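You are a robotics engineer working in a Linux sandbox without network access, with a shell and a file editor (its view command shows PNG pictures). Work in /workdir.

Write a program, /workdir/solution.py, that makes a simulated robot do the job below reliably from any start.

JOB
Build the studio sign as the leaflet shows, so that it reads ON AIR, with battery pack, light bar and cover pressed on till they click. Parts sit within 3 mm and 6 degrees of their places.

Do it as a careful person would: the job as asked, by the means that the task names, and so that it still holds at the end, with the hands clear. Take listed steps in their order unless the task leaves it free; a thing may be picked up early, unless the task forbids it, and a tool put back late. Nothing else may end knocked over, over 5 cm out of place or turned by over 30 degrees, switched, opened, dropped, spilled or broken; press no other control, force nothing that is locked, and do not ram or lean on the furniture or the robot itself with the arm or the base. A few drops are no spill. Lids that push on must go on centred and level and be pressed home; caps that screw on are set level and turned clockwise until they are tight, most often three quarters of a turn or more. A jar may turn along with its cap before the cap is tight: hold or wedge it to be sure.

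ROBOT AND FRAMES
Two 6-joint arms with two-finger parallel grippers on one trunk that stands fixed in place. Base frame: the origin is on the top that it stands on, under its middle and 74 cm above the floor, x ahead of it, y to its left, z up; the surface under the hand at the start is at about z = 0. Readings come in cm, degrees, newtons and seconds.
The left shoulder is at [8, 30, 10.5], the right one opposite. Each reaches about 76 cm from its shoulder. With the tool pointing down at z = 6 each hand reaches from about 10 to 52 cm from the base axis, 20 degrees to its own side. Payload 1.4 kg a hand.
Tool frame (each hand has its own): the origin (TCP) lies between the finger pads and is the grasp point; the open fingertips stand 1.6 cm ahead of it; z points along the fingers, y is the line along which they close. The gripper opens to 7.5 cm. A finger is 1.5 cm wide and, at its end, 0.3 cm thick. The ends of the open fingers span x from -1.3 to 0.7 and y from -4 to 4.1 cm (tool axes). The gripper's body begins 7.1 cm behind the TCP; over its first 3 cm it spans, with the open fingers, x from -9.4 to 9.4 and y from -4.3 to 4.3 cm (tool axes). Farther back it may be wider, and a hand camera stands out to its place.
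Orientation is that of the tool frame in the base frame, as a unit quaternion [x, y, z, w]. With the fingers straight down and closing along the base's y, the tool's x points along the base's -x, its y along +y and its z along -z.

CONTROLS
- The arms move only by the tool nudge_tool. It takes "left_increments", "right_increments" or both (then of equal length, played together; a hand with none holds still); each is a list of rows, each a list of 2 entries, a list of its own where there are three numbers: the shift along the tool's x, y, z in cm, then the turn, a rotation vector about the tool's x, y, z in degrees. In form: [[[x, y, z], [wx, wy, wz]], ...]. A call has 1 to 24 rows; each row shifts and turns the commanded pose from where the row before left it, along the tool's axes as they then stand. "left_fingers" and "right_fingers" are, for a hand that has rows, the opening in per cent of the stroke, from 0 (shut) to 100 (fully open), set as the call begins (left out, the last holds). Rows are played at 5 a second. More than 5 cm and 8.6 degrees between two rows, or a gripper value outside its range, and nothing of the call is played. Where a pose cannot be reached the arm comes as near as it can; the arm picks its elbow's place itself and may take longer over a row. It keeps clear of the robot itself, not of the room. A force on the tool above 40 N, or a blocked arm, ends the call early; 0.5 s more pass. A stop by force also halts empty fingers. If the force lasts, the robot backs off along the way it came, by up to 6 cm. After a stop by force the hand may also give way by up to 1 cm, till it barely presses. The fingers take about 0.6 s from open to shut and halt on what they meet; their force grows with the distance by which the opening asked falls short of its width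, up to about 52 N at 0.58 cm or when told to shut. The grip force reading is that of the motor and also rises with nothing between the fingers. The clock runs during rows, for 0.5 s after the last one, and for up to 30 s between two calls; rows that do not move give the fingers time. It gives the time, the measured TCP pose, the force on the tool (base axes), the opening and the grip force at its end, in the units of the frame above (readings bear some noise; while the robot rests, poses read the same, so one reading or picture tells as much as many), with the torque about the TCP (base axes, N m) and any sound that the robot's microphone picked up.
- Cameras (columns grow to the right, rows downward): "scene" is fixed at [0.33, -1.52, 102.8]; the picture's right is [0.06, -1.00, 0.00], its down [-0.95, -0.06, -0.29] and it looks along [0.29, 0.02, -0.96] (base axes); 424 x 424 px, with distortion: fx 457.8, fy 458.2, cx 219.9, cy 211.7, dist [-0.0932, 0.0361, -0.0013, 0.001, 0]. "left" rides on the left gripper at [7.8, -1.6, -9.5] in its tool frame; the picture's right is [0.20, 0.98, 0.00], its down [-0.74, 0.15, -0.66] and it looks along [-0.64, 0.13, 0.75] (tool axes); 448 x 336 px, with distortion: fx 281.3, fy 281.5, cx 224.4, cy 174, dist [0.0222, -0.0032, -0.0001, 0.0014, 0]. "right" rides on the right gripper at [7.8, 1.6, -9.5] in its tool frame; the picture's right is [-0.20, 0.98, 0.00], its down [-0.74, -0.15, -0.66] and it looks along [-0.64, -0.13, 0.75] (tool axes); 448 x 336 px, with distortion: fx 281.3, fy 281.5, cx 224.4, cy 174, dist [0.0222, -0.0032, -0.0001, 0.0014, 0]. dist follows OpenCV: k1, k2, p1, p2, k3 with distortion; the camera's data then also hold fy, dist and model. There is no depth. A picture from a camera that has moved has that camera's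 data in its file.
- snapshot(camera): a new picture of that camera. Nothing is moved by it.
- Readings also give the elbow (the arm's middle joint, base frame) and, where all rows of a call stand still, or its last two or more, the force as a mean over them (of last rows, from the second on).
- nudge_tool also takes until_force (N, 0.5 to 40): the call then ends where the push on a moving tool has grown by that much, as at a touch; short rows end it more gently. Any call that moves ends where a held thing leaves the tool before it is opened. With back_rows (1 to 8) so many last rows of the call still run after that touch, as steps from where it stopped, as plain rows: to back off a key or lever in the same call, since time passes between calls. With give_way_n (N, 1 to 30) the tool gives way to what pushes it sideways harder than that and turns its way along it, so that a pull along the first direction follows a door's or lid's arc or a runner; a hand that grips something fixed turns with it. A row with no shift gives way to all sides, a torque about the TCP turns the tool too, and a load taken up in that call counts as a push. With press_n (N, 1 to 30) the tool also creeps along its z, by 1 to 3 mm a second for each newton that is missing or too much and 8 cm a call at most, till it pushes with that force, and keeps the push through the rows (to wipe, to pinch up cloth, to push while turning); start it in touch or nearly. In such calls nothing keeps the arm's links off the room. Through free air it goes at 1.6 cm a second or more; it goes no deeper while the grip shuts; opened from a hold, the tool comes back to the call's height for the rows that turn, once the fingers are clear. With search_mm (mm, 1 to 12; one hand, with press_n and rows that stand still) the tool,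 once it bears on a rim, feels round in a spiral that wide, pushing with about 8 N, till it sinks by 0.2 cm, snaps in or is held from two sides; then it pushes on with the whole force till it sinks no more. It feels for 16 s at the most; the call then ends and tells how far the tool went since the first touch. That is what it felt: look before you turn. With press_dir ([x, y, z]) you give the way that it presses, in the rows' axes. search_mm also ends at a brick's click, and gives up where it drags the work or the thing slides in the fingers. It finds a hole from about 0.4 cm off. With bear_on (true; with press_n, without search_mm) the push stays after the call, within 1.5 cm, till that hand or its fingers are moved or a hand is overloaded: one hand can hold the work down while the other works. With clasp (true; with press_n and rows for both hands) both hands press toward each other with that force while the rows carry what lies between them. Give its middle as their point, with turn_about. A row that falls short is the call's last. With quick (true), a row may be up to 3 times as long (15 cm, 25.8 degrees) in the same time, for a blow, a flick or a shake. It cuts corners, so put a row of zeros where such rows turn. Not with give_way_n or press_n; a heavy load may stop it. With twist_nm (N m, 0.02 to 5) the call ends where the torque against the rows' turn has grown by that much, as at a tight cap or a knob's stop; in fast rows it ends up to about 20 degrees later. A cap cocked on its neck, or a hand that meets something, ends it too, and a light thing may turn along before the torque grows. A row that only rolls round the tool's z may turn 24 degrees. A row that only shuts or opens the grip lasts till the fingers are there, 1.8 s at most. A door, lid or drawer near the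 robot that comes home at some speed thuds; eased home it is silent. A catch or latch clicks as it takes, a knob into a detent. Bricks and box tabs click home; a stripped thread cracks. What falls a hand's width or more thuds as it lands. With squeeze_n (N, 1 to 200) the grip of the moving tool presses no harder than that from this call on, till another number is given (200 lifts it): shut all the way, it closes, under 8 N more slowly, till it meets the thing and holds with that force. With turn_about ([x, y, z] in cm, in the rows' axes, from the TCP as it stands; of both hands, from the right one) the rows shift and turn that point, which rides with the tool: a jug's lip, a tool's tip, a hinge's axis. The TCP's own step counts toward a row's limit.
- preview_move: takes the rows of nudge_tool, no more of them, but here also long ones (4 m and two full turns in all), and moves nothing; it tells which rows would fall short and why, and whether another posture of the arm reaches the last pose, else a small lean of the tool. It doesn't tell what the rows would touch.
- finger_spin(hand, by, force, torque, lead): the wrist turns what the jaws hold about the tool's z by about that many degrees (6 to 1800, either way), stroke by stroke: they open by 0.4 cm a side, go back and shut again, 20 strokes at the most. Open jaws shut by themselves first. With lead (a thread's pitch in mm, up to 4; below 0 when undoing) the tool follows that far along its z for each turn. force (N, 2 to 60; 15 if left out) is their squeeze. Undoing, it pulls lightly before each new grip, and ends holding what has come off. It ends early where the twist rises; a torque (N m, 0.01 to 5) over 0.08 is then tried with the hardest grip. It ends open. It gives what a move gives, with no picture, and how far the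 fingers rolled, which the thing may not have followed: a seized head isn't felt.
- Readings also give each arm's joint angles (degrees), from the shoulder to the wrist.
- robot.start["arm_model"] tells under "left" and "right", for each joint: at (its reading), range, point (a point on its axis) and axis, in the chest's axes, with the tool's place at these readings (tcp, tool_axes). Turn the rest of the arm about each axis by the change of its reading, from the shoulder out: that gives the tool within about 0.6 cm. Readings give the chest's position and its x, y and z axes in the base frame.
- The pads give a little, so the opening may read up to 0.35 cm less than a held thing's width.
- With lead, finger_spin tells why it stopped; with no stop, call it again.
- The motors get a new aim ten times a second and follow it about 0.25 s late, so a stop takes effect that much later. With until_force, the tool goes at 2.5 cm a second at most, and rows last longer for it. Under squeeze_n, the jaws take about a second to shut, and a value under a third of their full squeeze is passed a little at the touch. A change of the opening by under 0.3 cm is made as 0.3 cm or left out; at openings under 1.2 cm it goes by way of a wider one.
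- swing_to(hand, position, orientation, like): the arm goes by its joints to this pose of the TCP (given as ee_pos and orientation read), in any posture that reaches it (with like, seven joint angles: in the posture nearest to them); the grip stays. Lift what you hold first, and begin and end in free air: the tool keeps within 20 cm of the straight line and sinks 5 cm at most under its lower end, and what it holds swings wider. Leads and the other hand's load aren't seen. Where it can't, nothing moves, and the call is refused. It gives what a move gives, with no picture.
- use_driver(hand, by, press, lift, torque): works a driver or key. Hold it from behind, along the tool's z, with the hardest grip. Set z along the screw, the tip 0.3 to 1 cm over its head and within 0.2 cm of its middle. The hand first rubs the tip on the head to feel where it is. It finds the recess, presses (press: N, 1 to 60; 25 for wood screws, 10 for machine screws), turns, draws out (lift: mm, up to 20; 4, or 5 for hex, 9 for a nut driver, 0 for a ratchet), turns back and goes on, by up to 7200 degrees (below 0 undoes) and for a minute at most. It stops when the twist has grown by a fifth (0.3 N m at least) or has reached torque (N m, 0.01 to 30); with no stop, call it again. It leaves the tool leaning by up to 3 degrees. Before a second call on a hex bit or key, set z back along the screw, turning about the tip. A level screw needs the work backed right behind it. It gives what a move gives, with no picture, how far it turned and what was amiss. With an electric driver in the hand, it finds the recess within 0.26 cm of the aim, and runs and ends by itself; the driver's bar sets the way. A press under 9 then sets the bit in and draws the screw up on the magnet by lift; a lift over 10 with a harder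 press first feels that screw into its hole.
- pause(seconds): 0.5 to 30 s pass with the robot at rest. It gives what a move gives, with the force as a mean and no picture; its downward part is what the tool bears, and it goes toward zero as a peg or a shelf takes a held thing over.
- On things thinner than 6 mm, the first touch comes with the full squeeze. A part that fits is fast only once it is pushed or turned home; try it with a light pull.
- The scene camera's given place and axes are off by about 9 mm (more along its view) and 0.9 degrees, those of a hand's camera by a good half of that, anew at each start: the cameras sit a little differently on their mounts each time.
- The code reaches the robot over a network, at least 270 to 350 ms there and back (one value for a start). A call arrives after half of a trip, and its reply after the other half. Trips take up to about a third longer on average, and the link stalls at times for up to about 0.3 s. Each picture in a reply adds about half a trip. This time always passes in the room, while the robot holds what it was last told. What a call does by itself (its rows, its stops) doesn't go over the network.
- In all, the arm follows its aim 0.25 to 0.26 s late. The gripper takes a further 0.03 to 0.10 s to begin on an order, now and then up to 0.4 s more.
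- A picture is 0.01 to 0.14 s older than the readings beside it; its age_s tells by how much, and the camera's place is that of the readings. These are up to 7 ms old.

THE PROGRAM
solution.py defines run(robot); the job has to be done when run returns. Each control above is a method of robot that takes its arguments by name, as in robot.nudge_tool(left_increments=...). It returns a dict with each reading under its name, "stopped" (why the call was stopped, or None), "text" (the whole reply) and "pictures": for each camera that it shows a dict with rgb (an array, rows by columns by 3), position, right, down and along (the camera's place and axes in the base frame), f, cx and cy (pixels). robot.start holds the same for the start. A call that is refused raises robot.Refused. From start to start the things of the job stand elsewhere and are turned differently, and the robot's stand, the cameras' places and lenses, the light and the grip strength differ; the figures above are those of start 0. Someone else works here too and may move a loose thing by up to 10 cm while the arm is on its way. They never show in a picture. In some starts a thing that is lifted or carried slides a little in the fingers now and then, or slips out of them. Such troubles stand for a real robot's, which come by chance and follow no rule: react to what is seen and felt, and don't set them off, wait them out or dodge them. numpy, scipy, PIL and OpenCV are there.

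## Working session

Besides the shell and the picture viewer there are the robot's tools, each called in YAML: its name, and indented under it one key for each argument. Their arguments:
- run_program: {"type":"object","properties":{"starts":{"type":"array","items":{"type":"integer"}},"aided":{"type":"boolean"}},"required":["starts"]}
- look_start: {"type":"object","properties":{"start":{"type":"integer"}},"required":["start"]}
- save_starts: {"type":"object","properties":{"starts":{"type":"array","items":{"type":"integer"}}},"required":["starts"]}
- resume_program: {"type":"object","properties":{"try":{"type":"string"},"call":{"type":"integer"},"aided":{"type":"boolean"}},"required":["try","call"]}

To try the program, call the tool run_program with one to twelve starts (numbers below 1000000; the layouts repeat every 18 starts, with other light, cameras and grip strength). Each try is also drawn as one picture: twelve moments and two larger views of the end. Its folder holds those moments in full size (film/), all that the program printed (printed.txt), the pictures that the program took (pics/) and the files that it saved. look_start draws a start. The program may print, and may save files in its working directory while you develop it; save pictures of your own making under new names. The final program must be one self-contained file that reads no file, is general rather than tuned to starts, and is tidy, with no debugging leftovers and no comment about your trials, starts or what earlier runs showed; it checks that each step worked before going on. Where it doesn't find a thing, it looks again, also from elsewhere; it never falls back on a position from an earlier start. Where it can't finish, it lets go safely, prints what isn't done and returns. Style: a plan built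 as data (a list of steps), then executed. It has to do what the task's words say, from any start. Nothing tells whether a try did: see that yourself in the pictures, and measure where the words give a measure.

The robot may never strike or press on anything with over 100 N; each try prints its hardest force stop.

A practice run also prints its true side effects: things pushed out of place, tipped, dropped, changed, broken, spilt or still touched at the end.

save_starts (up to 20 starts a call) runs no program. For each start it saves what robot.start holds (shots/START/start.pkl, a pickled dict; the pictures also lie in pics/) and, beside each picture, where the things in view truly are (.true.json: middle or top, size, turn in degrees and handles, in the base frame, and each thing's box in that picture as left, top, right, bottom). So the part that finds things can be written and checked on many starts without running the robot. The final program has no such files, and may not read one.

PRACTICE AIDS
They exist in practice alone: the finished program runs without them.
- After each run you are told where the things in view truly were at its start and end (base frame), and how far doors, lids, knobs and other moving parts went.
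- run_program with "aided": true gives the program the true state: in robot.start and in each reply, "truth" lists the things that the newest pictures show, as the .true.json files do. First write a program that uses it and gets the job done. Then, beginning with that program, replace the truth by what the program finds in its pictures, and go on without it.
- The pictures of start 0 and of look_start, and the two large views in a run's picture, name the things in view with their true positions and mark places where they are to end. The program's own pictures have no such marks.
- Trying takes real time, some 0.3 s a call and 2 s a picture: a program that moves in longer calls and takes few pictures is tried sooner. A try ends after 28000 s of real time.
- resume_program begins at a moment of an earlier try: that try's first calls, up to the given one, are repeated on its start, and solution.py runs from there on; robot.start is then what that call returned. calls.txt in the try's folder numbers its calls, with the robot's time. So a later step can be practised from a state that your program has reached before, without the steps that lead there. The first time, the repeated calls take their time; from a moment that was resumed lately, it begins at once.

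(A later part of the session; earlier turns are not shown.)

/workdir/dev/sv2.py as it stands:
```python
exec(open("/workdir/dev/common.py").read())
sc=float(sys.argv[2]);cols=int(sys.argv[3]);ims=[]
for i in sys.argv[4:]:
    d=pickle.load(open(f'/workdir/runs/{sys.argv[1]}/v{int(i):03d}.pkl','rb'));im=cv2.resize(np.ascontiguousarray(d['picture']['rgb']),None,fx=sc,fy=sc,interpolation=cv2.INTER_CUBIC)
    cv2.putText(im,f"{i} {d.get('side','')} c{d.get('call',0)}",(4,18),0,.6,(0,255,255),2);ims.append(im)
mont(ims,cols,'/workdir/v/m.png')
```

```bash
cd /workdir && cat src/c_models.py && sed -n 1,107p src/j_plan.py
```

```text
# ---------------------------------------------------------------- the work board (its middle is the origin of the site)

BOARD_HALF, BOARD_TOP = (14.5, 35.0), 0.6
PLINTH_X, PLINTH_HALF, PLINTH_TOP, SLOT_FLOOR = -6.35, (5.15, 13.0), 3.2, 2.2
LETTER_X, PANEL_X, BAR_X, BATTERY_X = -10.125, -8.32, -6.715, -3.425
LETTER_Y = {"O": 8.7, "N": 4.9, "A": -1.1, "I": -4.9, "R": -8.7}
POST_TOP, PIN_Y, PIN_TOP = 10.82, 12.12, 11.62
SLOTS = ([centred(LETTER_X, y, 1.29, 3.39) for y in LETTER_Y.values()]
         + [centred(PANEL_X, 0, 0.52, 22.85), centred(BAR_X, 0, 1.52, 20.13), centred(BATTERY_X, 0, 3.33, 2.73)])
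SOCKETS, SOCKET_TOP = ((-8.5, 22), (-8.5, 31), (0, 22), (0, 31), (8.5, 26.5)), 1.49


def site_shape():
    rim = centred(PLINTH_X, 0, 2 * PLINTH_HALF[0], 2 * PLINTH_HALF[1])
    prisms = [Prism([rim] + SLOTS, SLOT_FLOOR, PLINTH_TOP), Prism([rim], BOARD_TOP, SLOT_FLOOR, rims=()),
              Prism([centred(0, 0, 2 * BOARD_HALF[0], 2 * BOARD_HALF[1])], 0, BOARD_TOP)]
    for s in (-1, 1):
        prisms.append(Prism([centred(PANEL_X, s * 12.11, 1.52, 1.38)], PLINTH_TOP, POST_TOP))
        prisms += [Prism([centred(PANEL_X + dx, s * 11.12, 0.5, 0.6)], PLINTH_TOP, POST_TOP) for dx in (-0.51, 0.51)]
        prisms.append(Prism([oval(PANEL_X, s * PIN_Y, 0.34, 0.34, n=12)], POST_TOP, PIN_TOP, rims=(1,)))
    prisms += [Prism([centred(x, y, 2.42, 4.62), centred(x, y, 1.38, 3.48)], BOARD_TOP, SOCKET_TOP) for x, y in SOCKETS]
    return Shape(prisms, 0.6)


SITE = site_shape()


# ---------------------------------------------------------------- the parts (origin: middle of the underside; x: length)

UPRIGHT, HALF_TURN = pose(rot(X, 90)), pose(rot(Z, 180))
FINGERTIP = np.array([-0.15, 0, 1.6])


class Grasp:
    """A way to hold a part: the tool's pose in the part's frame, the width between the pads and a cost."""

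    def __init__(self, tip, along, closing, width, cost):
        self.T = pose(tool_axes(along, closing), tip) @ shift(-FINGERTIP)
        self.width, self.cost = width, cost

    def between_pads(self, hold):
        """The nearest pose of the part in the tool frame that the shut pads allow."""
        return inv(self.T @ twist(untwist(inv(hold @ self.T), FINGERTIP) * (1, 0, 1, 0, 1, 0), FINGERTIP))


def fan(middle, depth, along, closing, width, cost, tilts=range(-45, 46, 15)):
    """Grasps that lean about their closing line, the fingertips reaching depth beyond middle."""
    found = []
    for sign in (-1, 1):
        for tilt in tilts:
            leaning = rot(sign * closing, tilt) @ along
            tip = np.array(middle, float) + depth * leaning - 0.6 * abs(math.sin(math.radians(tilt))) * along * (depth == 0)
            found.append(Grasp(tip, leaning, sign * closing, width, cost + ((tilt + 10) / 50) ** 2))
    return found


PAINTS = WHITE, GREEN, BLACK, RED = range(4)
ALL_SIDES = (Z, X, -X, Y, -Y, -Z)


def filling(shape, grain):
    """A lattice of points inside a shape."""
    points = lattice(*[np.linspace(a + 0.1, b - 0.1, math.ceil((b - a) / grain)) for a, b in zip(shape.low, shape.high)])
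    return points[shape.cuts(points, points + 1e-3)]


def resting(shape, centre, up):
    """The pose in which a shape comes to rest on a level top with about that side up, its centre over the origin."""
    faces, down = ConvexHull(shape.points).equations, -up
    heights = -faces[:, :3] @ centre - faces[:, 3]
    for _ in range(3):
        face = (heights / np.maximum(faces[:, :3] @ down, 1e-6)).argmin()
        down = faces[face, :3]
    return pose(tool_axes(-down, np.roll(up, 1)).T, heights[face] * Z) @ shift(-centre)


class Part:
    """A part of the sign: its model, how it may be held, where it belongs and where it is."""

    def __init__(self, name, shape, colour, sides, seat, entry, grasps, reversible=True, clicks=False):
        self.name, self.shape, self.colour, self.grasps, self.clicks = name, shape, colour, grasps, clicks
        self.long, self.on_pins = shape.high[0] > 5, entry == PIN_TOP
        self.symmetries = [np.eye(4), HALF_TURN][:1 + reversible]
        self.seats = [pose(rot(Z, -90), seat) @ symmetry for symmetry in self.symmetries]
        self.depth = entry - seat[2]
        self.tall = self.depth > 2
        self.needs_watching = self.tall or self.on_pins or name == "letter I"
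        self.middle = (shape.low + shape.high) / 2
        self.face = Y if shape.high[2] > 5 else Z
        self.upside_down = turn_at(rot(X, 180), self.middle)
        self.boxes = [box(shape.low, shape.high)]
        self.balls = shell_balls(shape)
        self.grain = 0.4 if self.long else 0.2
        self.body = filling(shape, self.grain)
        self.paint = np.full(len(self.body), colour)
        self.lamps = None
        self.pokes = fan(shape.high[2] * Z, 0, -Z, Y, 0, 0, (-15, 0, 15)) + fan(shape.high[2] * Z, 0, -Z, Y, 0, 3, (-30, 30, 45))
        self.rests = [resting(shape, self.body.mean(0), up) for up in sides]
        self.pose, self.last_pose, self.doubt, self.seated = None, None, None, False
        self.credit, self.clicked = 0, False

    def is_known(self):
        """Tells whether the part has been seen from close by, and clearly enough to tell it from all others."""
        return self.doubt is not None and self.credit >= 1

    def lose(self, last_pose):
        self.pose, self.last_pose, self.doubt, self.seated = None, last_pose, None, False

    def is_home(self):
        """Tells whether the part has clicked, or has been seen at its seat or standing on its catch."""
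        return self.clicked or self.doubt is not None and self.apart(self.pose, self.seats[0]) < (0.55 if self.clicks else 0.4)

    def apart(self, A, B):
        """How far the corners of the part lie apart in two poses, its symmetry allowed for."""
        return min(np.linalg.norm(apply(A @ symmetry, self.shape.corners) - apply(B, self.shape.corners), axis=1).max()
                   for symmetry in self.symmetries)


def squarish(rx, low, high, power, n):
    c, s = np.array(oval(0, 0, 1, 1, n=n)).T
    return list(zip(rx * np.sign(c) * np.abs(c) ** power, (low + high + (high - low) * np.sign(s) * np.abs(s) ** power) / 2))


def serif(height, side):
    return oval(0.72 * side, height, 0.36, 0.36, -90 * side, 180 - 90 * side, 5)


GLYPHS = {
    "O": [squarish(1.62, 1.05, 5.77, 0.74, 28), squarish(0.87, 1.76, 5.04, 0.68, 20)],
    "N": [[(-1.63, 1.15), (-0.87, 1.15), (-0.87, 4.34), (0.79, 1.15), (1.63, 1.15), (1.63, 5.77), (0.87, 5.77),
           (0.87, 2.6), (-0.78, 5.77), (-1.63, 5.77)]],
    "A": [[(-1.63, 1.15), (-0.85, 1.15), (-0.61, 2.04), (0.61, 2.04), (0.85, 1.15), (1.63, 1.15), (0.39, 5.77),
           (-0.39, 5.77)], [(-0.39, 2.82), (0.39, 2.82), (0, 4.39)]],
    "I": [serif(1.5, 1) + [(0.38, 1.86), (0.38, 5.04)] + serif(5.4, 1)
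          + serif(5.4, -1) + [(-0.38, 5.04), (-0.38, 1.86)] + serif(1.5, -1)],
    "R": [[(-1.63, 1.15), (-0.88, 1.15), (-0.88, 2.91), (-0.22, 2.91), (0.79, 1.15), (1.65, 1.15), (0.6, 2.99)]
          + oval(0.16, 4.34, 1.36, 1.43, -54, 90, 9) + [(-1.63, 5.77)],
          [(-0.88, 3.67)] + oval(0.09, 4.36, 0.68, 0.69, -90, 90, 7) + [(-0.88, 5.05)]]}
GLYPH_WAISTS = {"O": (3.4, 3.25), "N": (3.4, 3.25), "R": (4.2, 3.2), "I": (5.0, 2.15)}


def letter(name):
    shape = Shape([Prism(GLYPHS[name], -0.56, 0.56, UPRIGHT), block(-1.65, 1.65, -0.6, 0.6, 0, 1.15)], 0.25)
    grasps = fan((0, 0, 4.5), 1.4, -Z, Y, 1.15, 0, range(-60, 61, 15)) + fan((0, 0, 1.4), 0.2, Z, Y, 1.15, 2, (-30, 0, 30))
    for s in (-1, 1):
        grasps += fan((0, 0, 0.8), 0.1, s * X, Y, 1.15, 1) + fan((0, 0, 3.4), 0.4, s * X, Y, 1.15, 2)
        grasps += fan((0, 0.35 * s, 0.6), 0, s * Y, X, 3.3, 0.5)
        grasps += fan((-1.1 * (name == "N"), 0.35 * s, 2.9), 0, s * Y, Z, 5.8, 4, (-30, -15, 0, 15, 30))
    if name in GLYPH_WAISTS:
        height, width = GLYPH_WAISTS[name]
        grasps += fan((0, 0, height), 0.8, -Z, X, width, 2, range(-60, 61, 15))
        for s in (-1, 1):
            grasps += fan((0, 0.35 * s, height), 0, s * Y, X, width, 2, (-30, -15, 0, 15, 30))
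    else:
        grasps += fan((0, 0, 0.25), 0, -Z, X, 3.3, 3)
    sides = {"O": (Z, X, Y), "A": (Z, X, Y), "I": (Z, X, Y, -Z), "N": ALL_SIDES, "R": ALL_SIDES[:5]}[name]
    return Part("letter " + name, shape, WHITE, sides, (LETTER_X, LETTER_Y[name], SLOT_FLOOR), PLINTH_TOP, grasps,
                reversible=name not in "NR")


def mark(ring, z):
    return Prism([ring], z - 0.01, z, rims=(1,), uprights=False)


def battery_pack():
    shape = Shape([block(-1.3, 1.3, -1.6, 1.6, 0.25, 2.8), block(-1.1, 1.1, -1.4, 1.4, 0, 0.25, rims=(0,), uprights=False)],
                  0.25, [block(-1.3, 1.3, -1.6, 1.6, 0, 1.75, rims=(1,), uprights=False)])
    axes = ((X, 2.6), (Y, 3.2), (Z, 2.8))
    grasps = [grasp for along, _ in axes for s in (-1, 1) for closing, width in axes if closing is not along
              for grasp in fan((0, 0, 1.55), 0, s * along, closing, width, 0, range(-60, 61, 15))]
    part = Part("battery pack", shape, GREEN, (Z, X, Y, -Z), (BATTERY_X, 0, SLOT_FLOOR), PLINTH_TOP, grasps, clicks=True)
    part.paint[part.body[:, 2] < 1.75] = BLACK
    return part


LAMP_PITCH = 1.6


def light_bar():
    lamps = [mark(centred(x, 0, 0.55, 0.55), 2.2) for x in np.arange(-5.5, 6) * LAMP_PITCH]
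    shape = Shape([block(-10, 10, -0.7, 0.7, 0, 2.2)], 0.4, lamps)
    grasps = []
    for x in (-6, -3, 0, 3, 6):
        grasps += fan((x, 0, 1.3), 0, -Z, Y, 1.4, abs(x) / 2) + fan((x, 0, 1.1), 0, Z, Y, 1.4, abs(x) / 2, (-30, 0, 30))
        for s in (-1, 1):
            grasps += fan((x, 0.45 * s, 1.1), 0, s * Y, Z, 2.2, abs(x) / 6)
    part = Part("light bar", shape, WHITE, (Z, Y), (BAR_X, 0, SLOT_FLOOR), PLINTH_TOP, grasps, clicks=True)
    part.lamps = lattice(np.arange(-56, 57) * LAMP_PITCH / 8, np.arange(-5, 6) * 0.15, [2.2]).reshape(-1, 11, 3)
    return part


def red_panel():
    grasps = [grasp for x in (-6, -3, 0, 3, 6) for grasp in fan((x, 0, 6.2), 0, -Z, Y, 0.4, abs(x) / 3, range(-60, 61, 15))]
    shape = Shape([block(-11.35, 11.35, -0.2, 0.2, 0, 8.5)], 0.4)
    return Part("red panel", shape, RED, (Z, Y), (PANEL_X, 0, SLOT_FLOOR), POST_TOP, grasps)


def sign_cover():
    shape = Shape([block(-13, 13, -2.7, 2.7, 0, 0.9)], 0.4, [mark(oval(s * PIN_Y, 0, 0.42, 0.42, n=10), 0.9) for s in (-1, 1)])
    grasps = [grasp for x in (-6, -3, 0, 3, 6) for z, cost in ((-0.35, 0), (0.2, 2))
              for grasp in fan((x, 0, z), 0, -Z, Y, 5.4, cost + abs(x) / 2)]
    return Part("cover", shape, BLACK, (Z, Y), (PANEL_X, 0, POST_TOP), PIN_TOP, grasps, clicks=True)


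# ---------------------------------------------------------------- choosing hands and grasps

LIFT, RELEASE_GAP = 3.0, 1.0
FINGER_END = np.array([FINGER["tip in"], FINGER["tip far"]])
APPROACH_GAP = 2.4
PickStyle = collections.namedtuple("PickStyle", "gap lean shallower cost")
PICK_STYLES = [PickStyle(*style) for style in (
    (APPROACH_GAP, 0, 0, 0), (1.3, 0, 0, 1.5), (1.3, 0, 0.2, 3.5), (1.3, 6, 0, 5), (1.3, -6, 0, 5), (1.3, 0, 0.4, 7),
    (1.2, 12, 0, 10), (1.2, -12, 0, 10), (1.6, 20, 0, 17), (1.6, -20, 0, 17))]
ATTITUDES = [np.eye(3)] + [rot(axis, angle) for axis in (X, Y) for angle in (-90, 90)]
MEETING_TURNS = Rotation.random(1500, random_state=1).as_matrix()
MEETING_PLACES = lattice((24, 31), (-9, 0, 9), (21, 28))


def stand_off(part, grasp):
    """How far the hand goes back from a grasp until its fingertips are well clear of the part."""
    return apply(inv(grasp.T), part.shape.corners)[:, 2].min().clip(-4.5, 0) * -1 + 3.6


class Option:
    """One way of doing a move, with its cost."""

    def __init__(self, cost, arm, grasp, **details):
        self.cost, self.arm, self.grasp, self.lean = cost, arm, grasp, np.eye(4)
        self.__dict__.update(details)


def cheapest(options):
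    return min(options, key=lambda option: option.cost, default=None)


class Planner:
    """Works out which hand takes a part, how, and whether it must be set down or handed over on its way."""

    def __init__(self, world):
        self.world = world
        self.rooted = None

    def strain(self, arm, tools):
        """A cost for each run of tool poses (..., k, 4, 4); infinite where one is out of reach."""
        q = arm.joints(tools)
        spare = np.fmin(leeway(q), 1 + (q[..., 2] - JOINT_LOW[2]) / 2).min(-1)
        return np.where(spare > 2, 12 / np.maximum(spare, 2), np.inf)

    def tightness(self, arm, tools, opening, obstacles):
        """A cost for poses that lead away from a part, the first of them at the part; infinite where one collides."""
        centres, radii, _ = self.world.balls(arm, arm.joints(tools), opening)
        radii = radii + 0.4 * (radii > 1.5)
        obstacles = obstacles + self.rooted[self.world.other(arm).side]
        room = np.minimum(clearance(centres, radii, obstacles, 2), self.world.own_clearance(arm, centres, radii))
        return math.inf if room.min() < 0.1 or room[-1] < 0.4 else 1.2 / (room[1:].min() + 0.15)

    def ways_in(self, part, grasp, place, lean=np.eye(4)):
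        back = stand_off(part, grasp)
        return np.array([place @ grasp.T @ lean @ shift(0, 0, -d) for d in (0, 1, (1 + back) / 2, back)])

    def pick(self, arm, part, grasp, place, obstacles, styles):
        """The grasp as an option, with a narrower opening, a shallower grip or a sideways lean if the room calls for it.

        Both fingers must reach down past the part's top, and the camera should see the part as the hand comes.
        """
        if (place @ grasp.T)[2, 2] > -0.3:
            return None
        points = apply(place, 0.8 * part.shape.corners + 0.2 * part.middle)
        overlap = apply(place, part.shape.corners)[:, 2].max() - apply(place @ grasp.T, FINGER_END)[:, 2].min()
        best = None
        for style in styles:
            if best and grasp.cost + style.cost > best.cost:
                break
            opening, slope = min(STROKE, grasp.width + style.gap), math.sin(math.radians(abs(style.lean)))
            if style.cost and overlap - style.shallower - slope * (opening + grasp.width) / 2 < 0.3:
                continue
            lean = turn_at(rot(X, style.lean), FINGERTIP) @ shift(0, 0, -style.shallower - slope * opening / 2)
            tools = self.ways_in(part, grasp, place, lean)
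            cost = grasp.cost + style.cost + self.strain(arm, np.vstack([tools, [shift(0, 0, LIFT) @ tools[0]]]))
            if np.isfinite(cost):
                cost += self.tightness(arm, tools, opening, obstacles)
            if cost < (best.cost if best else math.inf):
                best = Option(cost, arm, grasp, opening=opening, lean=lean)
        if best:
            eye = apply(self.ways_in(part, grasp, place, best.lean)[-1], arm.mount[:3, 3])
            best.cost += 16 * max(0, screened(obstacles, points, eye).mean() - 0.5)
        return best

    def put(self, arm, part, grasp, place, rise, obstacles):
        """The cost of lowering the part onto a place from rise above it, letting go and drawing back."""
        down = np.array([arm.tool_for(shift(0, 0, h) @ place, part, inv(grasp.T)) for h in (0, 1, rise / 2, rise)])
        away = self.ways_in(part, grasp, place)
        cost = grasp.cost + self.strain(arm, np.vstack([down, away])) + gap(down[-1], away[0])[1] / 2
        if np.isfinite(cost):
            cost += max(0, arm.drag(down[-1]) - 8) / 2
        for tools, opening in ((away, grasp.width + RELEASE_GAP), (down, grasp.width)):
            if np.isfinite(cost):
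                cost += self.tightness(arm, tools, opening, obstacles) / 2
        return cost

    def survey(self):
        self.rooted = {side: self.world.rooted(arm) for side, arm in self.world.arms.items()}

    def picks(self, part, place, grasps, styles=PICK_STYLES):
        self.survey()
        obstacles = self.world.obstacles([part])
        found = [self.pick(arm, part, grasp, place, obstacles, styles) for arm in self.world.arms.values() for grasp in grasps]
        return [option for option in found if option]
```

View /workdir/runs/051_start344/film.png

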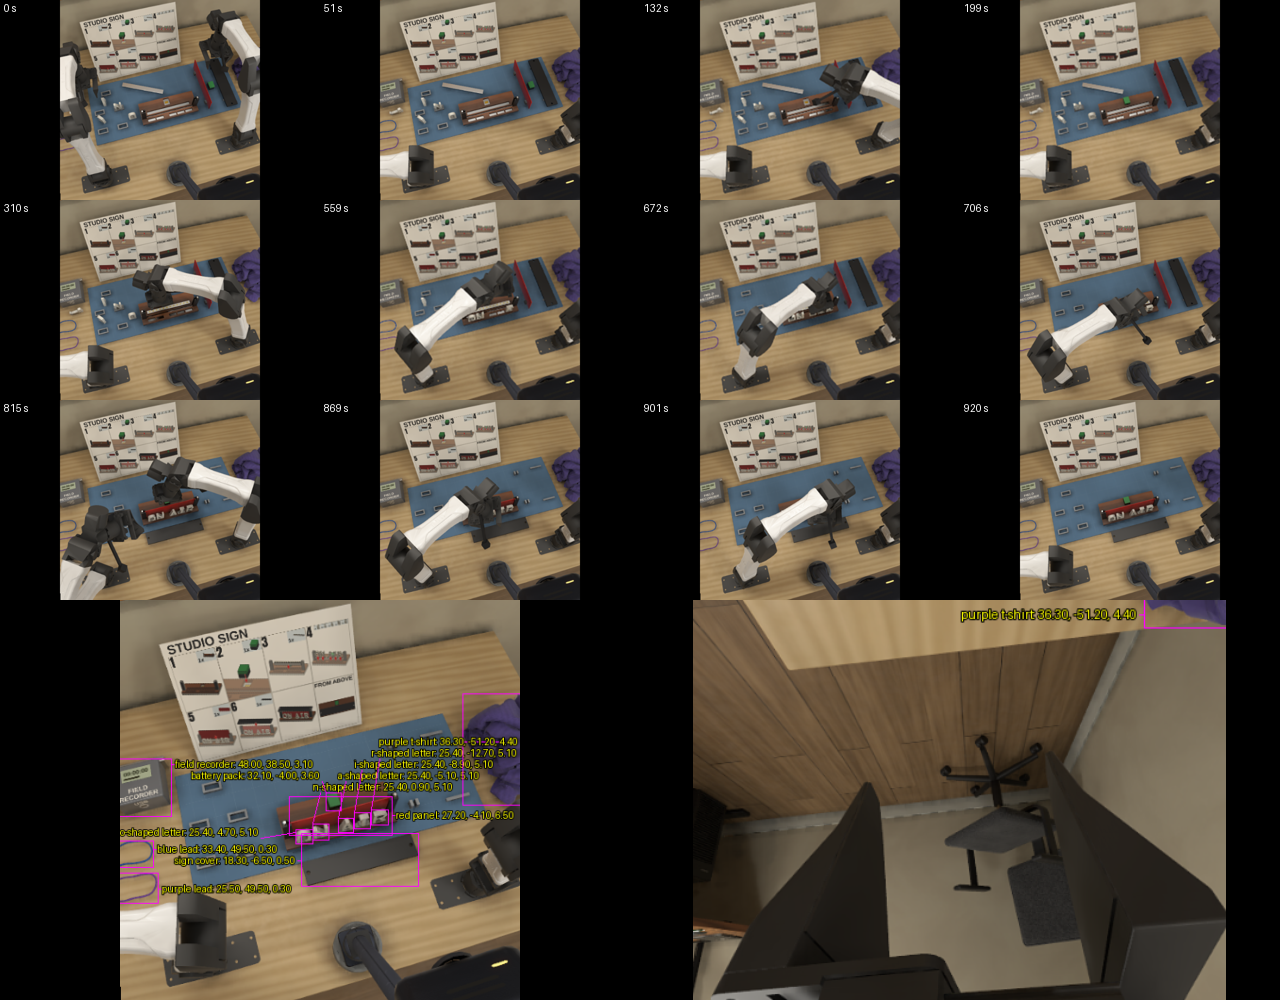

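```bash
cd /workdir && sed -n '385,408p' runs/051_start344/moves.txt | cut -c1-240; sed -n '385,408p' runs/051_start344/calls.txt | cut -c1-200; python3 dev/sv2.py 051_start344 1 3 95 97 98 99 100 102
```

```text
385 814.3 s nudge_tool
386 814.6 s snapshot
387 815.1 s snapshot
388 820.0 s nudge_tool
389 822.1 s nudge_tool
390 822.4 s snapshot
391 826.5 s nudge_tool
392 831.9 s nudge_tool
393 835.6 s nudge_tool
394 835.9 s snapshot
395 838.0 s nudge_tool
396 838.2 s snapshot
397 839.9 s nudge_tool
398 840.2 s snapshot
399 844.1 s nudge_tool
400 845.9 s nudge_tool
401 847.1 s nudge_tool
402 848.2 s nudge_tool
403 849.6 s nudge_tool
404 851.0 s nudge_tool
405 854.9 s nudge_tool
406 855.1 s snapshot
407 859.3 s nudge_tool
408 860.5 s nudge_tool
```

```bash
cd /workdir && cat src/g_arm.py && sed -n 132,249p src/j_plan.py
```

```text
# ---------------------------------------------------------------- arms

class Trouble(Exception):
    """Something did not go as planned; the step may be tried again."""


BACKLASH = np.array([0.175, 0.1, 0.05, 0.07, 0.14, 0.05])


class Calibration:
    """A Kalman filter over where the robot stands on the site and how far each joint is off its reading.

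    Its state: the stand (x, y, turn), then for each arm six lasting offsets and six that fade as the arm moves.
    """

    LASTING = {"left": slice(3, 9), "right": slice(15, 21)}
    FADING = {"left": slice(9, 15), "right": slice(21, 27)}
    WANDER, FADE_TRAVEL = 0.3, 35.0
    MODEL_ERROR = np.diag([0.01, 0.01, 0.01, 0.03, 0.03, 0.03]) ** 2

    def __init__(self, stand):
        self.stand = stand
        self.state = np.zeros(27)
        self.covariance = np.diag([1.2, 1.2, 1.0] + ([1.6, 1.0, 1.0, 2.7, 2.5, 2.7] + [self.WANDER] * 6) * 2) ** 2

    def forget(self, side):
        self.covariance[self.LASTING[side], self.LASTING[side]] += np.eye(6)

    def base(self):
        return shift(*self.state[:2], 0) @ pose(rot(Z, self.state[2])) @ self.stand

    def offsets(self, side):
        return self.state[self.LASTING[side]] + self.state[self.FADING[side]]

    def forward(self, side, q):
        T, chain = forward(side, q + self.offsets(side))
        return self.base() @ T, apply(self.base(), chain)

    def inverse(self, side, T):
        return inverse(side, inv(self.base()) @ T) - self.offsets(side)

    def moved(self, side, change):
        keep = np.ones(27)
        keep[self.FADING[side]] = math.exp(-np.linalg.norm(change * JOINT_LEVER) / self.FADE_TRAVEL)
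        self.state *= keep
        self.covariance = self.covariance * np.outer(keep, keep) + np.diag((1 - keep ** 2) * self.WANDER ** 2)
        self.covariance[self.FADING[side], self.FADING[side]] += np.diag(np.minimum(np.abs(change), BACKLASH) ** 2 / 4)

    def jacobian(self, side, q, pivot):
        """The hand's twist about pivot for a change of the state."""
        J = np.zeros((6, 27))
        J[:2, :2] = np.eye(2)
        J[:, 2] = np.append(np.radians(np.cross(Z, pivot - (*self.state[:2], 0))), Z)
        T = self.forward(side, np.vstack([q, q + 0.01 * np.eye(6)]))[0]
        J[:, self.LASTING[side]] = J[:, self.FADING[side]] = np.column_stack(
            [untwist(A @ inv(T[0]), pivot) for A in T[1:]]) / 0.01
        return J

    def uncertainty(self, side, q, pivot):
        J = self.jacobian(side, q, pivot)
        return J @ self.covariance @ J.T + self.MODEL_ERROR

    def learn(self, side, q, pivot, H, g):
        """Takes in normal equations for the hand's twist about pivot."""
        J = self.jacobian(side, q, pivot)
        expected = H + H @ self.uncertainty(side, q, pivot) @ H + 1e-3 * np.eye(6)
        self.covariance = self.covariance * np.clip(g @ np.linalg.solve(expected, g) / 15, 1, 6)
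        soften = np.linalg.inv(np.eye(6) + H @ self.MODEL_ERROR)
        self.covariance = np.linalg.inv(np.linalg.inv(self.covariance) + J.T @ soften @ H @ J)
        self.state += self.covariance @ J.T @ soften @ g


STILL = [[0, 0, 0], [0, 0, 0]]
JOINT_STIFFNESS = np.array([1.4, 1.4, 1.4, 0.175, 0.175, 0.175])
JOINT_JITTER = np.array([0.08, 0.25, 0.2, 0.14, 0.14, 0.14])
FOLDED, STRETCHED = np.array([-80.0, -18, 96, 78, 90, 0]), np.array([-90.0, 36, 40, 80, 90, 0])
LEAN_ANGLES = np.arange(-9, 9.1, 0.25)
LEANS = np.array([pose(rot(X, angle)) for angle in LEAN_ANGLES])


def friction_band(q):
    return np.array([0.36, max(0.5, 0.031 * wrist_radius(q)), 1.0, 0.74, 0.76, 0.68])


class Arm:
    """One arm. Its joints stick until the command leads them by a certain band, so every move adds that lead."""

    def __init__(self, robot, side, calibration):
        self.robot, self.side, self.calibration = robot, side, calibration
        self.mount, self.rest = nominal_mount(side), FOLDED
        self.part, self.hold, self.grasp, self.hitch, self.pressed = None, None, None, None, None
        self.lead, self.heading, self.bias = np.zeros((3, 6))
        self.q = np.delete(robot.start[side + "_joint angles"], 2)
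        self.read(robot.start)

    def is_parked(self):
        return np.abs(self.q - self.rest).max() < 5

    def band(self):
        return friction_band(self.q) + BACKLASH

    def drag(self, T):
        """The joints' friction (N) against lowering the tool from a pose."""
        above, below = self.joints(np.array([T, shift(0, 0, -0.1) @ T]))
        return 1000 * np.radians(np.abs(above - below)) @ (friction_band(above) * JOINT_STIFFNESS)

    def note(self, motors):
        """Takes in the motors' angles; the links follow them with some play."""
        q = np.clip(self.q, motors - BACKLASH, motors + BACKLASH)
        self.calibration.moved(self.side, q - self.q)
        self.lead = self.lead - (q - self.q)
        self.q = q

    def read(self, reply):
        self.reply = reply
        q = np.delete(reply[self.side + "_joint angles"], 2)
        T = pose(Rotation.from_quat(reply[self.side + "_orientation"]).as_matrix(), reply[self.side + "_ee_pos"])
        weight = np.array([4, 4, 4, 0.5, 0.5, 0.5])
        A = weight[:, None] * joint_jacobian(self.side, q)
        miss = weight * untwist(T @ inv(forward(self.side, q)[0]), T[:3, 3])
        self.note(q + np.linalg.solve(A.T @ A + np.eye(6), A.T @ miss))
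        self.opening = reply[self.side + "_opening"]

    def pose(self):
        return self.calibration.forward(self.side, self.q)[0]

    def joints(self, T):
        return self.calibration.inverse(self.side, T)

    def tool_for(self, place, part=None, hold=None):
        """The tool pose that has a part (the held one, if none is given) at a place.

        A tall part leans about its lower edge as far as it must to keep the joints off their limits.
        """
        part, hold = (self.part, self.hold) if part is None else (part, hold)
        if not part.tall:
            return place @ inv(hold)
        tools = place @ LEANS @ inv(hold)
        return tools[(np.minimum(leeway(self.joints(tools)), 3) - np.abs(LEAN_ANGLES) / 5).argmax()]

    def nudge(self, rows, advance=0, **options):
        """Plays rows that advance the joints' command by so much, and takes in what came of it."""
        reply = self.robot.nudge_tool(**{self.side + "_increments": rows}, **options)
        self.lead = self.lead + advance
        self.read(reply)
        self.hitch = self.reply["stopped"] or ("out of reach" if "out of reach" in self.reply["text"] else None)
        if self.hitch:
            self.lead, self.heading = np.zeros(6), np.zeros(6)
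        if self.pressed and self.pressed.clicks and any(sound in str(reply.get("heard")) for sound in ("snap", "click")):
            self.pressed.clicked = True
        if self.part is not None and ("left the tool" in (self.hitch or "")
                                      or self.opening < self.grasp.width - min(0.8, 0.6 * self.grasp.width)):
            part, self.part = self.part, None
            part.lose(self.pose() @ self.hold)
            raise Trouble(f"the {part.name} slipped out of the {self.side} hand")

    def command(self, aims):
        """Plays rows that take the joints' command through the aims; tells whether all of them were played."""
        dense = [self.q + self.lead]
        for aim in aims:
            T = forward(self.side, np.linspace(dense[-1], aim, 4))[0]
            distance, angle = 3 * np.max([gap(A, B) for A, B in zip(T, T[1:])], 0)
            dense += list(np.linspace(dense[-1], aim, 1 + max(1, math.ceil(max(distance / 4.7, angle / 8.2))))[1:])
        for batch in np.array_split(np.arange(1, len(dense)), math.ceil((len(dense) - 1) / 24)):
            T = forward(self.side, np.array(dense[batch[0] - 1:batch[-1] + 1]))[0]
            steps = [inv(A) @ B for A, B in zip(T, T[1:])]
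            self.nudge([[S[:3, 3].tolist(), rotvec(S[:3, :3]).tolist()] for S in steps], dense[batch[-1]] - dense[batch[0] - 1])
            if self.hitch:
                return False
        return True

    def follow(self, postures, touching=False, bias=None):
        """Takes the joints through the postures; a bias makes the tool bear on what it touches.

        In free air, whatever lead remains is known to be the band.
        """
        aims, before, band = [], self.q + self.bias * (bias is not None), self.band()
        self.bias = np.zeros(6) if bias is None else bias
        for q in np.array(postures) + self.bias:
            self.heading = np.where(np.abs(q - before) > 0.01, np.sign(q - before), self.heading)
            aims.append(q + self.heading * band)
            before = q
        done = self.command(aims + aims[-1:])
        if not touching and bias is None:
            self.lead = self.heading * self.band()
        return done

    def sweep(self, corners, speed):
        """Runs along a path in joint space, starting and ending gently."""
        line = np.vstack([self.q] + [joint_line(a, b, 0.5) for a, b in zip([self.q] + corners[1:], corners[1:])])
        T = forward(self.side, line)[0]
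        cost = [max(d / speed, a / (2.1 * speed), 1e-6) for d, a in (gap(A, B) for A, B in zip(T, T[1:]))]
        clock = np.append(0, np.cumsum(cost))
        n = math.ceil(clock[-1] + 2.5)
        pace = np.minimum(np.minimum(np.arange(1, n + 1) / 2, np.arange(n, 0, -1) / 3.5), 1)
        ticks = np.cumsum(pace) / pace.sum() * clock[-1]
        return self.follow(np.column_stack([np.interp(ticks, clock, joint) for joint in line.T]))

    def slide(self, *goals, step=0.7, start=None, **options):
        """Takes the tool along straight lines."""
        tools = [self.pose() if start is None else start]
        for goal in goals:
            distance, angle = gap(tools[-1], goal)
            n = max(1, math.ceil(max(distance / step, angle / (4 * step))))
            tools += [blend(tools[-1], goal, (i + 1) / n) for i in range(n)]
        postures = self.joints(np.array(tools[1:]))
        if leeway(postures).min() < -2:
            raise Trouble("a straight move is out of reach")
        if not self.follow(postures, **options):
            raise Trouble(f"the {self.side} arm was stopped: {self.hitch}")

    def settle(self, goal, points, tolerance, tries=5):
        """Brings points (tool frame) to where the goal pose has them, moving as few joints as will do."""
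        for attempt in range(tries + 1):
            T = self.calibration.forward(self.side, np.vstack([self.q, self.q + 0.01 * np.eye(6)]))[0]
            places = np.array([apply(A, points).ravel() for A in T])
            miss = apply(goal, points).ravel() - places[0]
            error = np.linalg.norm(miss.reshape(-1, 3), axis=1).max()
            if error < tolerance or attempt == tries:
                return error
            J = (places[1:] - places[0]).T / 0.01
            options = []
            for used in lattice(*[(0, 1)] * 6)[1:]:
                change = np.linalg.lstsq(J * used, miss, rcond=None)[0] * used
                jitter = JOINT_JITTER * used * np.where(change * self.heading > 0, 0.6, 1)
                options.append((((miss - J @ change) ** 2).sum() + ((J * jitter) ** 2).sum() + change @ change / 3000, change))
            self.follow([self.q + min(options, key=lambda option: option[0])[1]])

    def jacobian(self, point):
        return self.calibration.jacobian(self.side, self.q, apply(self.pose(), point))[:, Calibration.LASTING[self.side]]

    def bias_for(self, point, force):
        """The lead of the joints' command that makes a point (tool frame) bear with a force (N)."""
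        return np.degrees(np.array(force) @ self.jacobian(point)[:3] / 100) / JOINT_STIFFNESS

    def give(self, point):
        """The matrix that turns a force (N) at a point (tool frame) into how far the joints let it yield."""
        return self.jacobian(point)[:3] @ self.bias_for(point, np.eye(3)).T

    def push(self, point, forces):
        """Bears on what the tool touches at a point (tool frame) with each of the forces (N) in turn."""
        yielding = np.linalg.solve(self.jacobian(point), np.append(unit(np.sum(forces, 0)), (0, 0, 0)))
        self.heading = np.zeros(6)
        leads = self.bias_for(point, forces) + np.clip(2 * yielding, -1, 1) * self.band()
        return self.command(np.clip(self.q + leads, JOINT_LOW - 2, JOINT_HIGH + 2))

    def relax(self):
        self.heading = np.zeros(6)
        self.command([self.q + self.lead / 2, self.q])

    def fingers(self, opening):
        self.nudge([STILL], **{self.side + "_fingers": float(np.clip(100 * opening / STROKE, 0, 100))})

    def boxes(self, q=None):
        """The arm as obstacles."""
        T, chain = self.calibration.forward(self.side, self.q if q is None else q)
        return gripper_boxes(T, self.mount, self.opening) + link_boxes(chain)
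    def relay(self, part, firsts, lasts, attitude=np.eye(3)):
        """The best of the first holds for setting the part down so that one of the last holds can take it up."""
        places, obstacles = self.spots(part, attitude), self.world.obstacles([part])
        firsts, lasts = [sorted((o for o in options if attitude[2] @ o.grasp.T[:3, 2] < -0.3), key=lambda o: o.cost)[:14]
                         for options in (firsts, lasts)]
        if not (len(places) and firsts and lasts):
            return None
        tables = [np.array([o.cost + self.strain(o.arm, (places @ o.grasp.T @ shift(0, 0, -2))[:, None]) for o in options])
                  for options in (firsts, lasts)]
        hope = tables[0].min(0) + tables[1].min(0) + self.world.disfavour(places[:, :3, 0]) / 2
        best = None
        for k in np.argsort(hope)[:60]:
            if not hope[k] < (best.cost - 1.5 if best else math.inf):
                break
            first = cheapest(Option(firsts[i].cost + self.put(firsts[i].arm, part, firsts[i].grasp, places[k], LIFT, obstacles),
                                    firsts[i].arm, firsts[i].grasp) for i in np.argsort(tables[0][:, k])[:3])
            onward = [(lasts[i].cost, self.pick(lasts[i].arm, part, lasts[i].grasp, places[k], obstacles, PICK_STYLES[:1]))
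                      for i in np.argsort(tables[1][:, k])[:3]]
            cost = first.cost + min([c + option.cost for c, option in onward if option], default=math.inf)
            if cost < (best.cost if best else math.inf):
                best = Option(cost, first.arm, first.grasp, move="set down", place=places[k])
        return best

    def hand_gap(self, part, giver, taker):
        """The least gap between two hands on one part, while the one comes and the other leaves."""
        def hand(option, extra, back):
            return carried(option.grasp.T @ shift(0, 0, -back), gripper_balls(option.arm.mount, option.grasp.width + extra))

        holding, taking = hand(giver, 0, 0), hand(taker, 0, 0)
        return min([ball_gap(holding, hand(taker, APPROACH_GAP, back)) for back in (0, 2.5)]
                   + [ball_gap(taking, hand(giver, RELEASE_GAP, back)) for back in (0, 2.5)])

    def meeting(self, part, giver, taker, places, hope, obstacles):
        """The first of the places where both arms are clear of each other and of the room."""
        for k in np.argsort(hope)[:25]:
            if np.isinf(hope[k]):
                break
            tools = [self.ways_in(part, o.grasp, places[k])[[0, -1]] for o in (giver, taker)]
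            if np.isinf(self.strain(giver.arm, tools[0]) + self.strain(taker.arm, tools[1])):
                continue
            postures = [o.arm.joints(T) for o, T in zip((giver, taker), tools)]
            links = [link_boxes(self.world.calibration.forward(o.arm.side, q[0])[1]) for o, q in zip((giver, taker), postures)]
            if all(self.world.room(o.arm, q, o.grasp.width + 2, obstacles + other + grown(other[-1:], self.world.berth() - 1)).min() > 2.5
                   for o, q, other in zip((giver, taker), postures, links[::-1])):
                return k
        return None

    def hand_over(self, part, givers, takers):
        """The best pair of holds, and a place in the air where the part can go from the one to the other.

        The cameras should look down there, away from the leaflet and the wall, which are as white as the letters.
        """
        places = np.tile(np.eye(4), (len(MEETING_PLACES), len(MEETING_TURNS), 1, 1))
        places[..., :3, :3] = MEETING_TURNS
        places[..., :3, 3] = MEETING_PLACES[:, None] - MEETING_TURNS @ part.middle
        places = (self.world.calibration.base() @ places).reshape(-1, 4, 4)
        obstacles, tables, best = self.world.obstacles([part]), {}, None

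        def table(option):
            if option not in tables:
                tools = places @ option.grasp.T
                sight = tools[:, :3, :3] @ unit(FINGERTIP + Z - option.arm.mount[:3, 3])
                tables[option] = (self.strain(option.arm, tools[:, None]) + (1 + tools[:, 2, 2]) ** 2
                                  + 4 * np.maximum(0, sight @ unit(X + Z) + 0.35))
            return tables[option]

        pairs = sorted(((a.cost + b.cost, a, b) for a in givers for b in takers if a.arm is not b.arm), key=lambda p: p[0])
        for cost, giver, taker in pairs[:1500]:
            if best and cost + 3 > best.cost:
                break
            between = self.hand_gap(part, giver, taker)
            if between > 0.5:
                hope = table(giver) + table(taker) + self.world.disfavour(places[:, :3, 0])
                cost += 2 / between
                if cost + hope.min() < (best.cost if best else math.inf):
                    k = self.meeting(part, giver, taker, places, hope, obstacles)
                    if k is not None and cost + hope[k] < (best.cost if best else math.inf):
                        best = Option(cost + hope[k], giver.arm, giver.grasp, move="hand over", place=places[k], taker=taker)
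        return best

    def onward_holds(self, part, seatings):
        """All holds from which one more transfer should lead to a hold for seating."""
        found = []
        for arm in self.world.arms.values():
            takers = sorted((s for s in seatings if s.arm is not arm), key=lambda s: s.cost)[:6]
            for grasp in part.grasps:
                option = Option(grasp.cost + 4, arm, grasp)
                hand = carried(grasp.T, gripper_balls(arm.mount, grasp.width + RELEASE_GAP))
                if (grasp.T[2, 2] < -0.6 and (hand[:, 2] - hand[:, 3]).min() > 0.2
                        or any(self.hand_gap(part, option, taker) > 0.6 for taker in takers)):
                    found.append(option)
        return found

    def next_move(self, part, holds):
        """Of the holds that the part may be in, the best, with what to do next: seat, set down or hand over."""
        self.survey()
        seatings = self.seatings(part)
        options = [Option(hold.cost + s.cost, s.arm, s.grasp, move="seat", seat=s.seat) for hold in holds
                   for s in ([s for s in seatings if (s.arm, s.grasp) == (hold.arm, hold.grasp)]
                             if hold.grasp in part.grasps else self.seatings(part, [(hold.arm, hold.grasp)]))]

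        def consider(search, effort, lasts, *more):
            if holds and lasts and (cheapest(holds).cost + cheapest(lasts).cost + effort + 2
                                    < min([option.cost for option in options], default=math.inf)):
                option = search(part, holds, lasts, *more)
                if option:
                    option.cost += effort
                    options.append(option)

        consider(self.relay, 4, seatings * (not part.tall))
        consider(self.hand_over, 3, seatings)
        if not options:
            onward = self.onward_holds(part, seatings)
            consider(self.relay, 4, onward * (not part.tall), max(ATTITUDES, key=lambda R: R[2] @ part.pose[2, :3]))
            consider(self.hand_over, 3, onward)
        if not options:
            raise Trouble(f"no way to take the {part.name} to its place")
        return cheapest(options)
```

View /workdir/v/m.png

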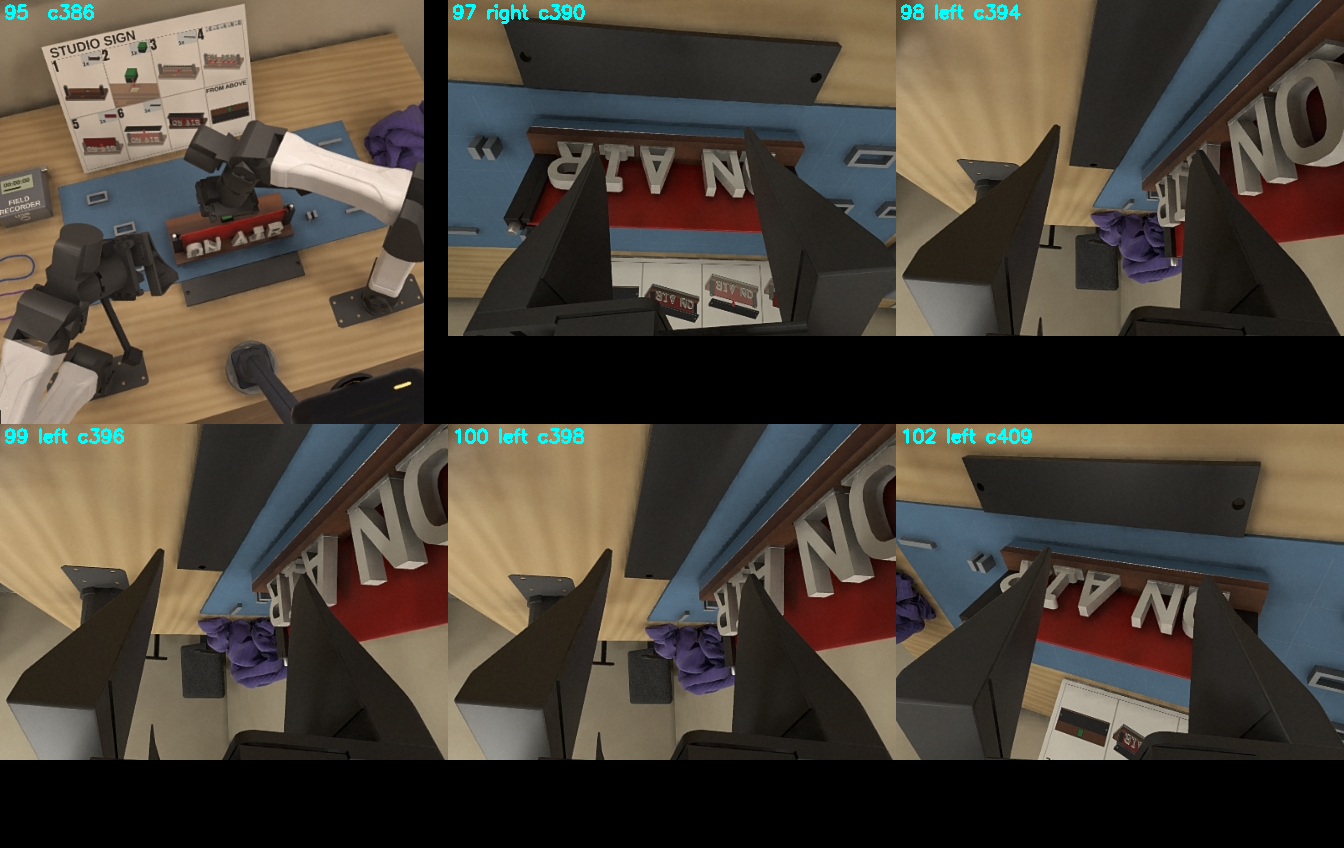

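```bash
cd /workdir && grep -nE "^ *(39[5-9]|40[0-9]) " runs/051_start344/moves.txt | cut -c1-300; cat src/h_world.py; cat dev/cp.py
```

```text
# ---------------------------------------------------------------- the work space and travel through it

BOARD = box((-BOARD_HALF[0], -BOARD_HALF[1], -1), (*BOARD_HALF, BOARD_TOP))
PLINTH = box((PLINTH_X - PLINTH_HALF[0], -PLINTH_HALF[1], 0), (PLINTH_X + PLINTH_HALF[0], PLINTH_HALF[1], PLINTH_TOP))
PANEL_CLIPS, COVER_RESTS = shift(0, -18.3, BOARD_TOP), shift(0, -29.5, 1.4)
HOLDERS = ([box((-0.76, -0.99, 0), (0.76, 0.99, POST_TOP), shift(PANEL_X, s * 11.81, 0)) for s in (-1, 1)]
           + [box((-0.34, -0.34, 0), (0.34, 0.34, PIN_TOP), shift(PANEL_X, s * PIN_Y, 0)) for s in (-1, 1)]
           + [box((-1.21, -2.31, BOARD_TOP), (1.21, 2.31, SOCKET_TOP), shift(x, y, 0)) for x, y in SOCKETS]
           + [box((x - 0.9, -1.3, 0), (x + 0.9, 1.3, 2), PANEL_CLIPS) for x in (-7.5, 7.5)]
           + [box((x - 0.6, -3.1, -0.8), (x + 0.6, 3.1, 0), COVER_RESTS) for x in (-9, 9)])
LEAFLET, LEAFLET_HALF = pose(rot(Y, 27), (16, 0, 0)), 21
NEIGHBOURS = [box((36, -150, 0), (50, 150, 100)), box((7.3, 37.2, 0), (17.8, 120, 6.5)), box((7.3, 46.5, 0), (18, 120, 8)),
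              box((14, 52, 0), (40, 120, 28)), box((17.5, 36.8, 0), (20.2, 120, 3.2)), box((-16, -62, 0), (14, -38, 15))]
FEET = [box((-5.5, -5.5, 0), (5.5, 5.5, 1)), box((-4, -4, 0), (4, 4, 6))] + [
    box((2, y - 10.5, 0), (10, y + 10.5, 1)) for y in (-FOOT_Y, FOOT_Y)]
MAST = box((-2.5, -2.5, 0), (2.5, 2.5, 120))
ABOVE_LOOSE_THINGS = 8.0


class World:
    """The arms, the parts and all that stands in the way, in the frame of the site."""

    def __init__(self, robot, parts):
        self.calibration = Calibration(np.eye(4))
        self.arms = {side: Arm(robot, side, self.calibration) for side in SIDE}
        self.parts = {part.name: part for part in parts}
        self.surroundings = []
        self.failures, self.fancy, self.chance = 0, np.zeros(3), np.random.default_rng(0)

    def think_again(self, failures):
        """After a failure other directions come into favour, so that the same thing is not simply tried again."""
        self.failures = min(failures, 3)
        self.fancy = self.failures * unit(self.chance.normal(size=3))

    def disfavour(self, directions):
        return np.linalg.norm(self.fancy) - directions @ self.fancy

    def other(self, arm):
        return self.arms["left" if arm.side == "right" else "right"]

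    def free_arms(self):
        return [arm for arm in self.arms.values() if arm.part is None]

    def on_bench(self, point):
        """Tells whether a point lies on the stretch of the table between the robot and the wall."""
        return apply(inv(self.calibration.base()), point)[0] > 0 and point[0] < 32 and abs(point[1]) < 58

    def holder(self, part):
        return next((arm for arm in self.arms.values() if arm.part is part), None)

    def standing(self, skip=()):
        """The parts whose places are known and that no hand holds."""
        return [part for part in self.parts.values() if part.pose is not None and not self.holder(part) and part not in skip]

    def obstacles(self, skip=()):
        base = self.calibration.base()
        return ([BOARD, PLINTH] + HOLDERS + self.surroundings + [(base @ T, half) for T, half in FEET + [MAST]]
                + [(part.pose @ T, half) for part in self.standing(skip) for T, half in part.boxes])

    def rooted(self, arm):
        """What an arm leaves in the way even when it is parked, with the berth that the robot gives it."""
        return grown(arm.boxes(arm.rest)[7:10], 1.2)

    def berth(self):
        """How much farther than from all else a hand must stay from the other arm's wrist, or the robot stops itself."""
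        return 2.2 + 0.5 * self.failures

    def balls(self, arm, postures, opening, load=None):
        """Centres and radii of the balls that fill the hand, its load (balls in the tool frame) and the arm."""
        T, chain = self.calibration.forward(arm.side, postures)
        hand = gripper_balls(arm.mount, opening)
        hand = hand if load is None else np.vstack([hand, load])
        links, radii = link_balls(chain)
        centres = hand[:, :3] @ T[:, :3, :3].transpose(0, 2, 1) + T[:, None, :3, 3]
        return np.concatenate([centres, links], 1), np.append(hand[:, 3], radii), T

    def own_clearance(self, arm, centres, radii):
        """The gap between a hand and its own arm's foot and upper arm."""
        hand, upper = centres[:, :-11], centres[:, -11:-8]
        foot = apply(self.calibration.base(), [(FOOT_X, SIDE[arm.side] * FOOT_Y, z) for z in (3, 9)])
        own = np.concatenate([upper, np.broadcast_to(foot, (len(centres), 2, 3))], 1)
        return (np.linalg.norm(hand[:, :, None] - own[:, None], axis=3) - radii[:-11, None] - 6).min((1, 2))

    def room(self, arm, postures, opening, obstacles, load=None):
        centres, radii, _ = self.balls(arm, postures, opening, load)
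        return np.minimum(clearance(centres, radii, obstacles, 6), self.own_clearance(arm, centres, radii))

    def margin(self, arm, q):
        spread = self.calibration.uncertainty(arm.side, q, self.calibration.forward(arm.side, q)[0][:3, 3])
        return 1.3 + 1.3 * math.sqrt(np.linalg.eigvalsh(spread[:3, :3])[-1])

    def load(self, arm):
        if arm.part is None:
            return None
        return carried(arm.hold, arm.part.balls)

    def route(self, arm, goal):
        """A path that keeps its distance and, but for its ends, stays above the loose things; None if there is none."""
        other = self.other(arm)
        rival, load = other.boxes(), self.load(arm)
        if self.room(arm, goal[None], arm.opening, self.obstacles() + rival[7:], load)[0] < -0.3:
            return None
        obstacles = self.obstacles() + rival + grown(rival[-1:], self.berth())
        if other.part is not None:
            obstacles += [(other.pose() @ other.hold @ T, half) for T, half in other.part.boxes]
        margin = self.margin(arm, goal)

        def measure(postures):
            centres, radii, T = self.balls(arm, postures, arm.opening, load)
            room = np.min([clearance(centres, radii, obstacles, margin + 1.1), self.own_clearance(arm, centres, radii),
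                           clearance(centres[:, -1:], radii[-1:] + self.berth(), rival, margin + 1.1, -math.inf)], 0)
            return room, (centres[..., 2] - radii).min(1), T[:, :3, 3]

        ends = np.array([arm.q, goal])
        end_room, end_low, end_place = measure(ends)

        def is_free(postures, extra=0):
            room, low, place = measure(postures)
            away = np.linalg.norm((postures[:, None] - ends) * JOINT_LEVER, axis=2)
            aside = np.linalg.norm((place[:, None] - end_place)[..., :2], axis=2)
            return ((leeway(postures) >= min(2, leeway(ends).min() - 1))
                    & (room >= np.minimum(margin + extra, (end_room - 0.15 + 0.15 * away).min(1)))
                    & (low >= np.minimum(ABOVE_LOOSE_THINGS, (end_low - 1.5 + 0.7 * aside).min(1))))

        path = find_path(arm.q, goal, is_free)
        return path if path is None or load is None else taut(path, lambda postures: is_free(postures, 1))

    def way(self, arm, goal, make_way=2):
        """A path to a posture, or None. The arms make way for each other if they must, so many times at most."""
        if leeway(goal) < -2:
            return None
        other = self.other(arm)
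        may_move = make_way and not other.is_parked()
        centres, radii, _ = self.balls(arm, goal[None], arm.opening, self.load(arm))
        crowded = may_move and clearance(centres, radii, other.boxes(), table=-math.inf)[0] < 4
        path = None if crowded else self.route(arm, goal)
        if path is None and may_move:
            self.travel(other, other.rest, make_way - 1)
            path = self.route(arm, goal)
        return path

    def go_along(self, arm, path):
        if not arm.sweep(path, 3.4 if arm.part is None else 2.6):
            raise Trouble(f"the {arm.side} arm was stopped on its way: {arm.hitch}")

    def travel(self, arm, goal, make_way=2):
        path = self.way(arm, goal, make_way)
        if path is None:
            raise Trouble(f"no free way for the {arm.side} arm")
        self.go_along(arm, path)

    def park(self):
        for arm in self.arms.values():
            if not arm.is_parked():
                self.travel(arm, arm.rest)
"""load a checkpoint: job=load_cp(path)"""
exec(open('/workdir/dev/common.py').read())
class R0:
    start=pickle.load(open('/workdir/shots/0/start.pkl','rb'))
def load_cp(path):
    d=pickle.load(open(path,'rb'));job=Job(R0());w=job.world
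    w.calibration.__dict__.update(d['cal']);job.eyes.scene_pose=d['scene'];w.surroundings=list(NEIGHBOURS)+d['sur'][-1:];job.finder.blues=d['blues']
    for n,x in d['parts'].items(): p=w.parts[n];p.pose,p.last_pose,p.doubt,p.seated=x[:4]
    for s,x in d['arms'].items():
        a=w.arms[s];a.__dict__.update(x);a.part=w.parts.get(x['part'])
        if x['grasp']: a.grasp=Grasp.__new__(Grasp);a.grasp.__dict__.update(x['grasp'])
    return job,d
```

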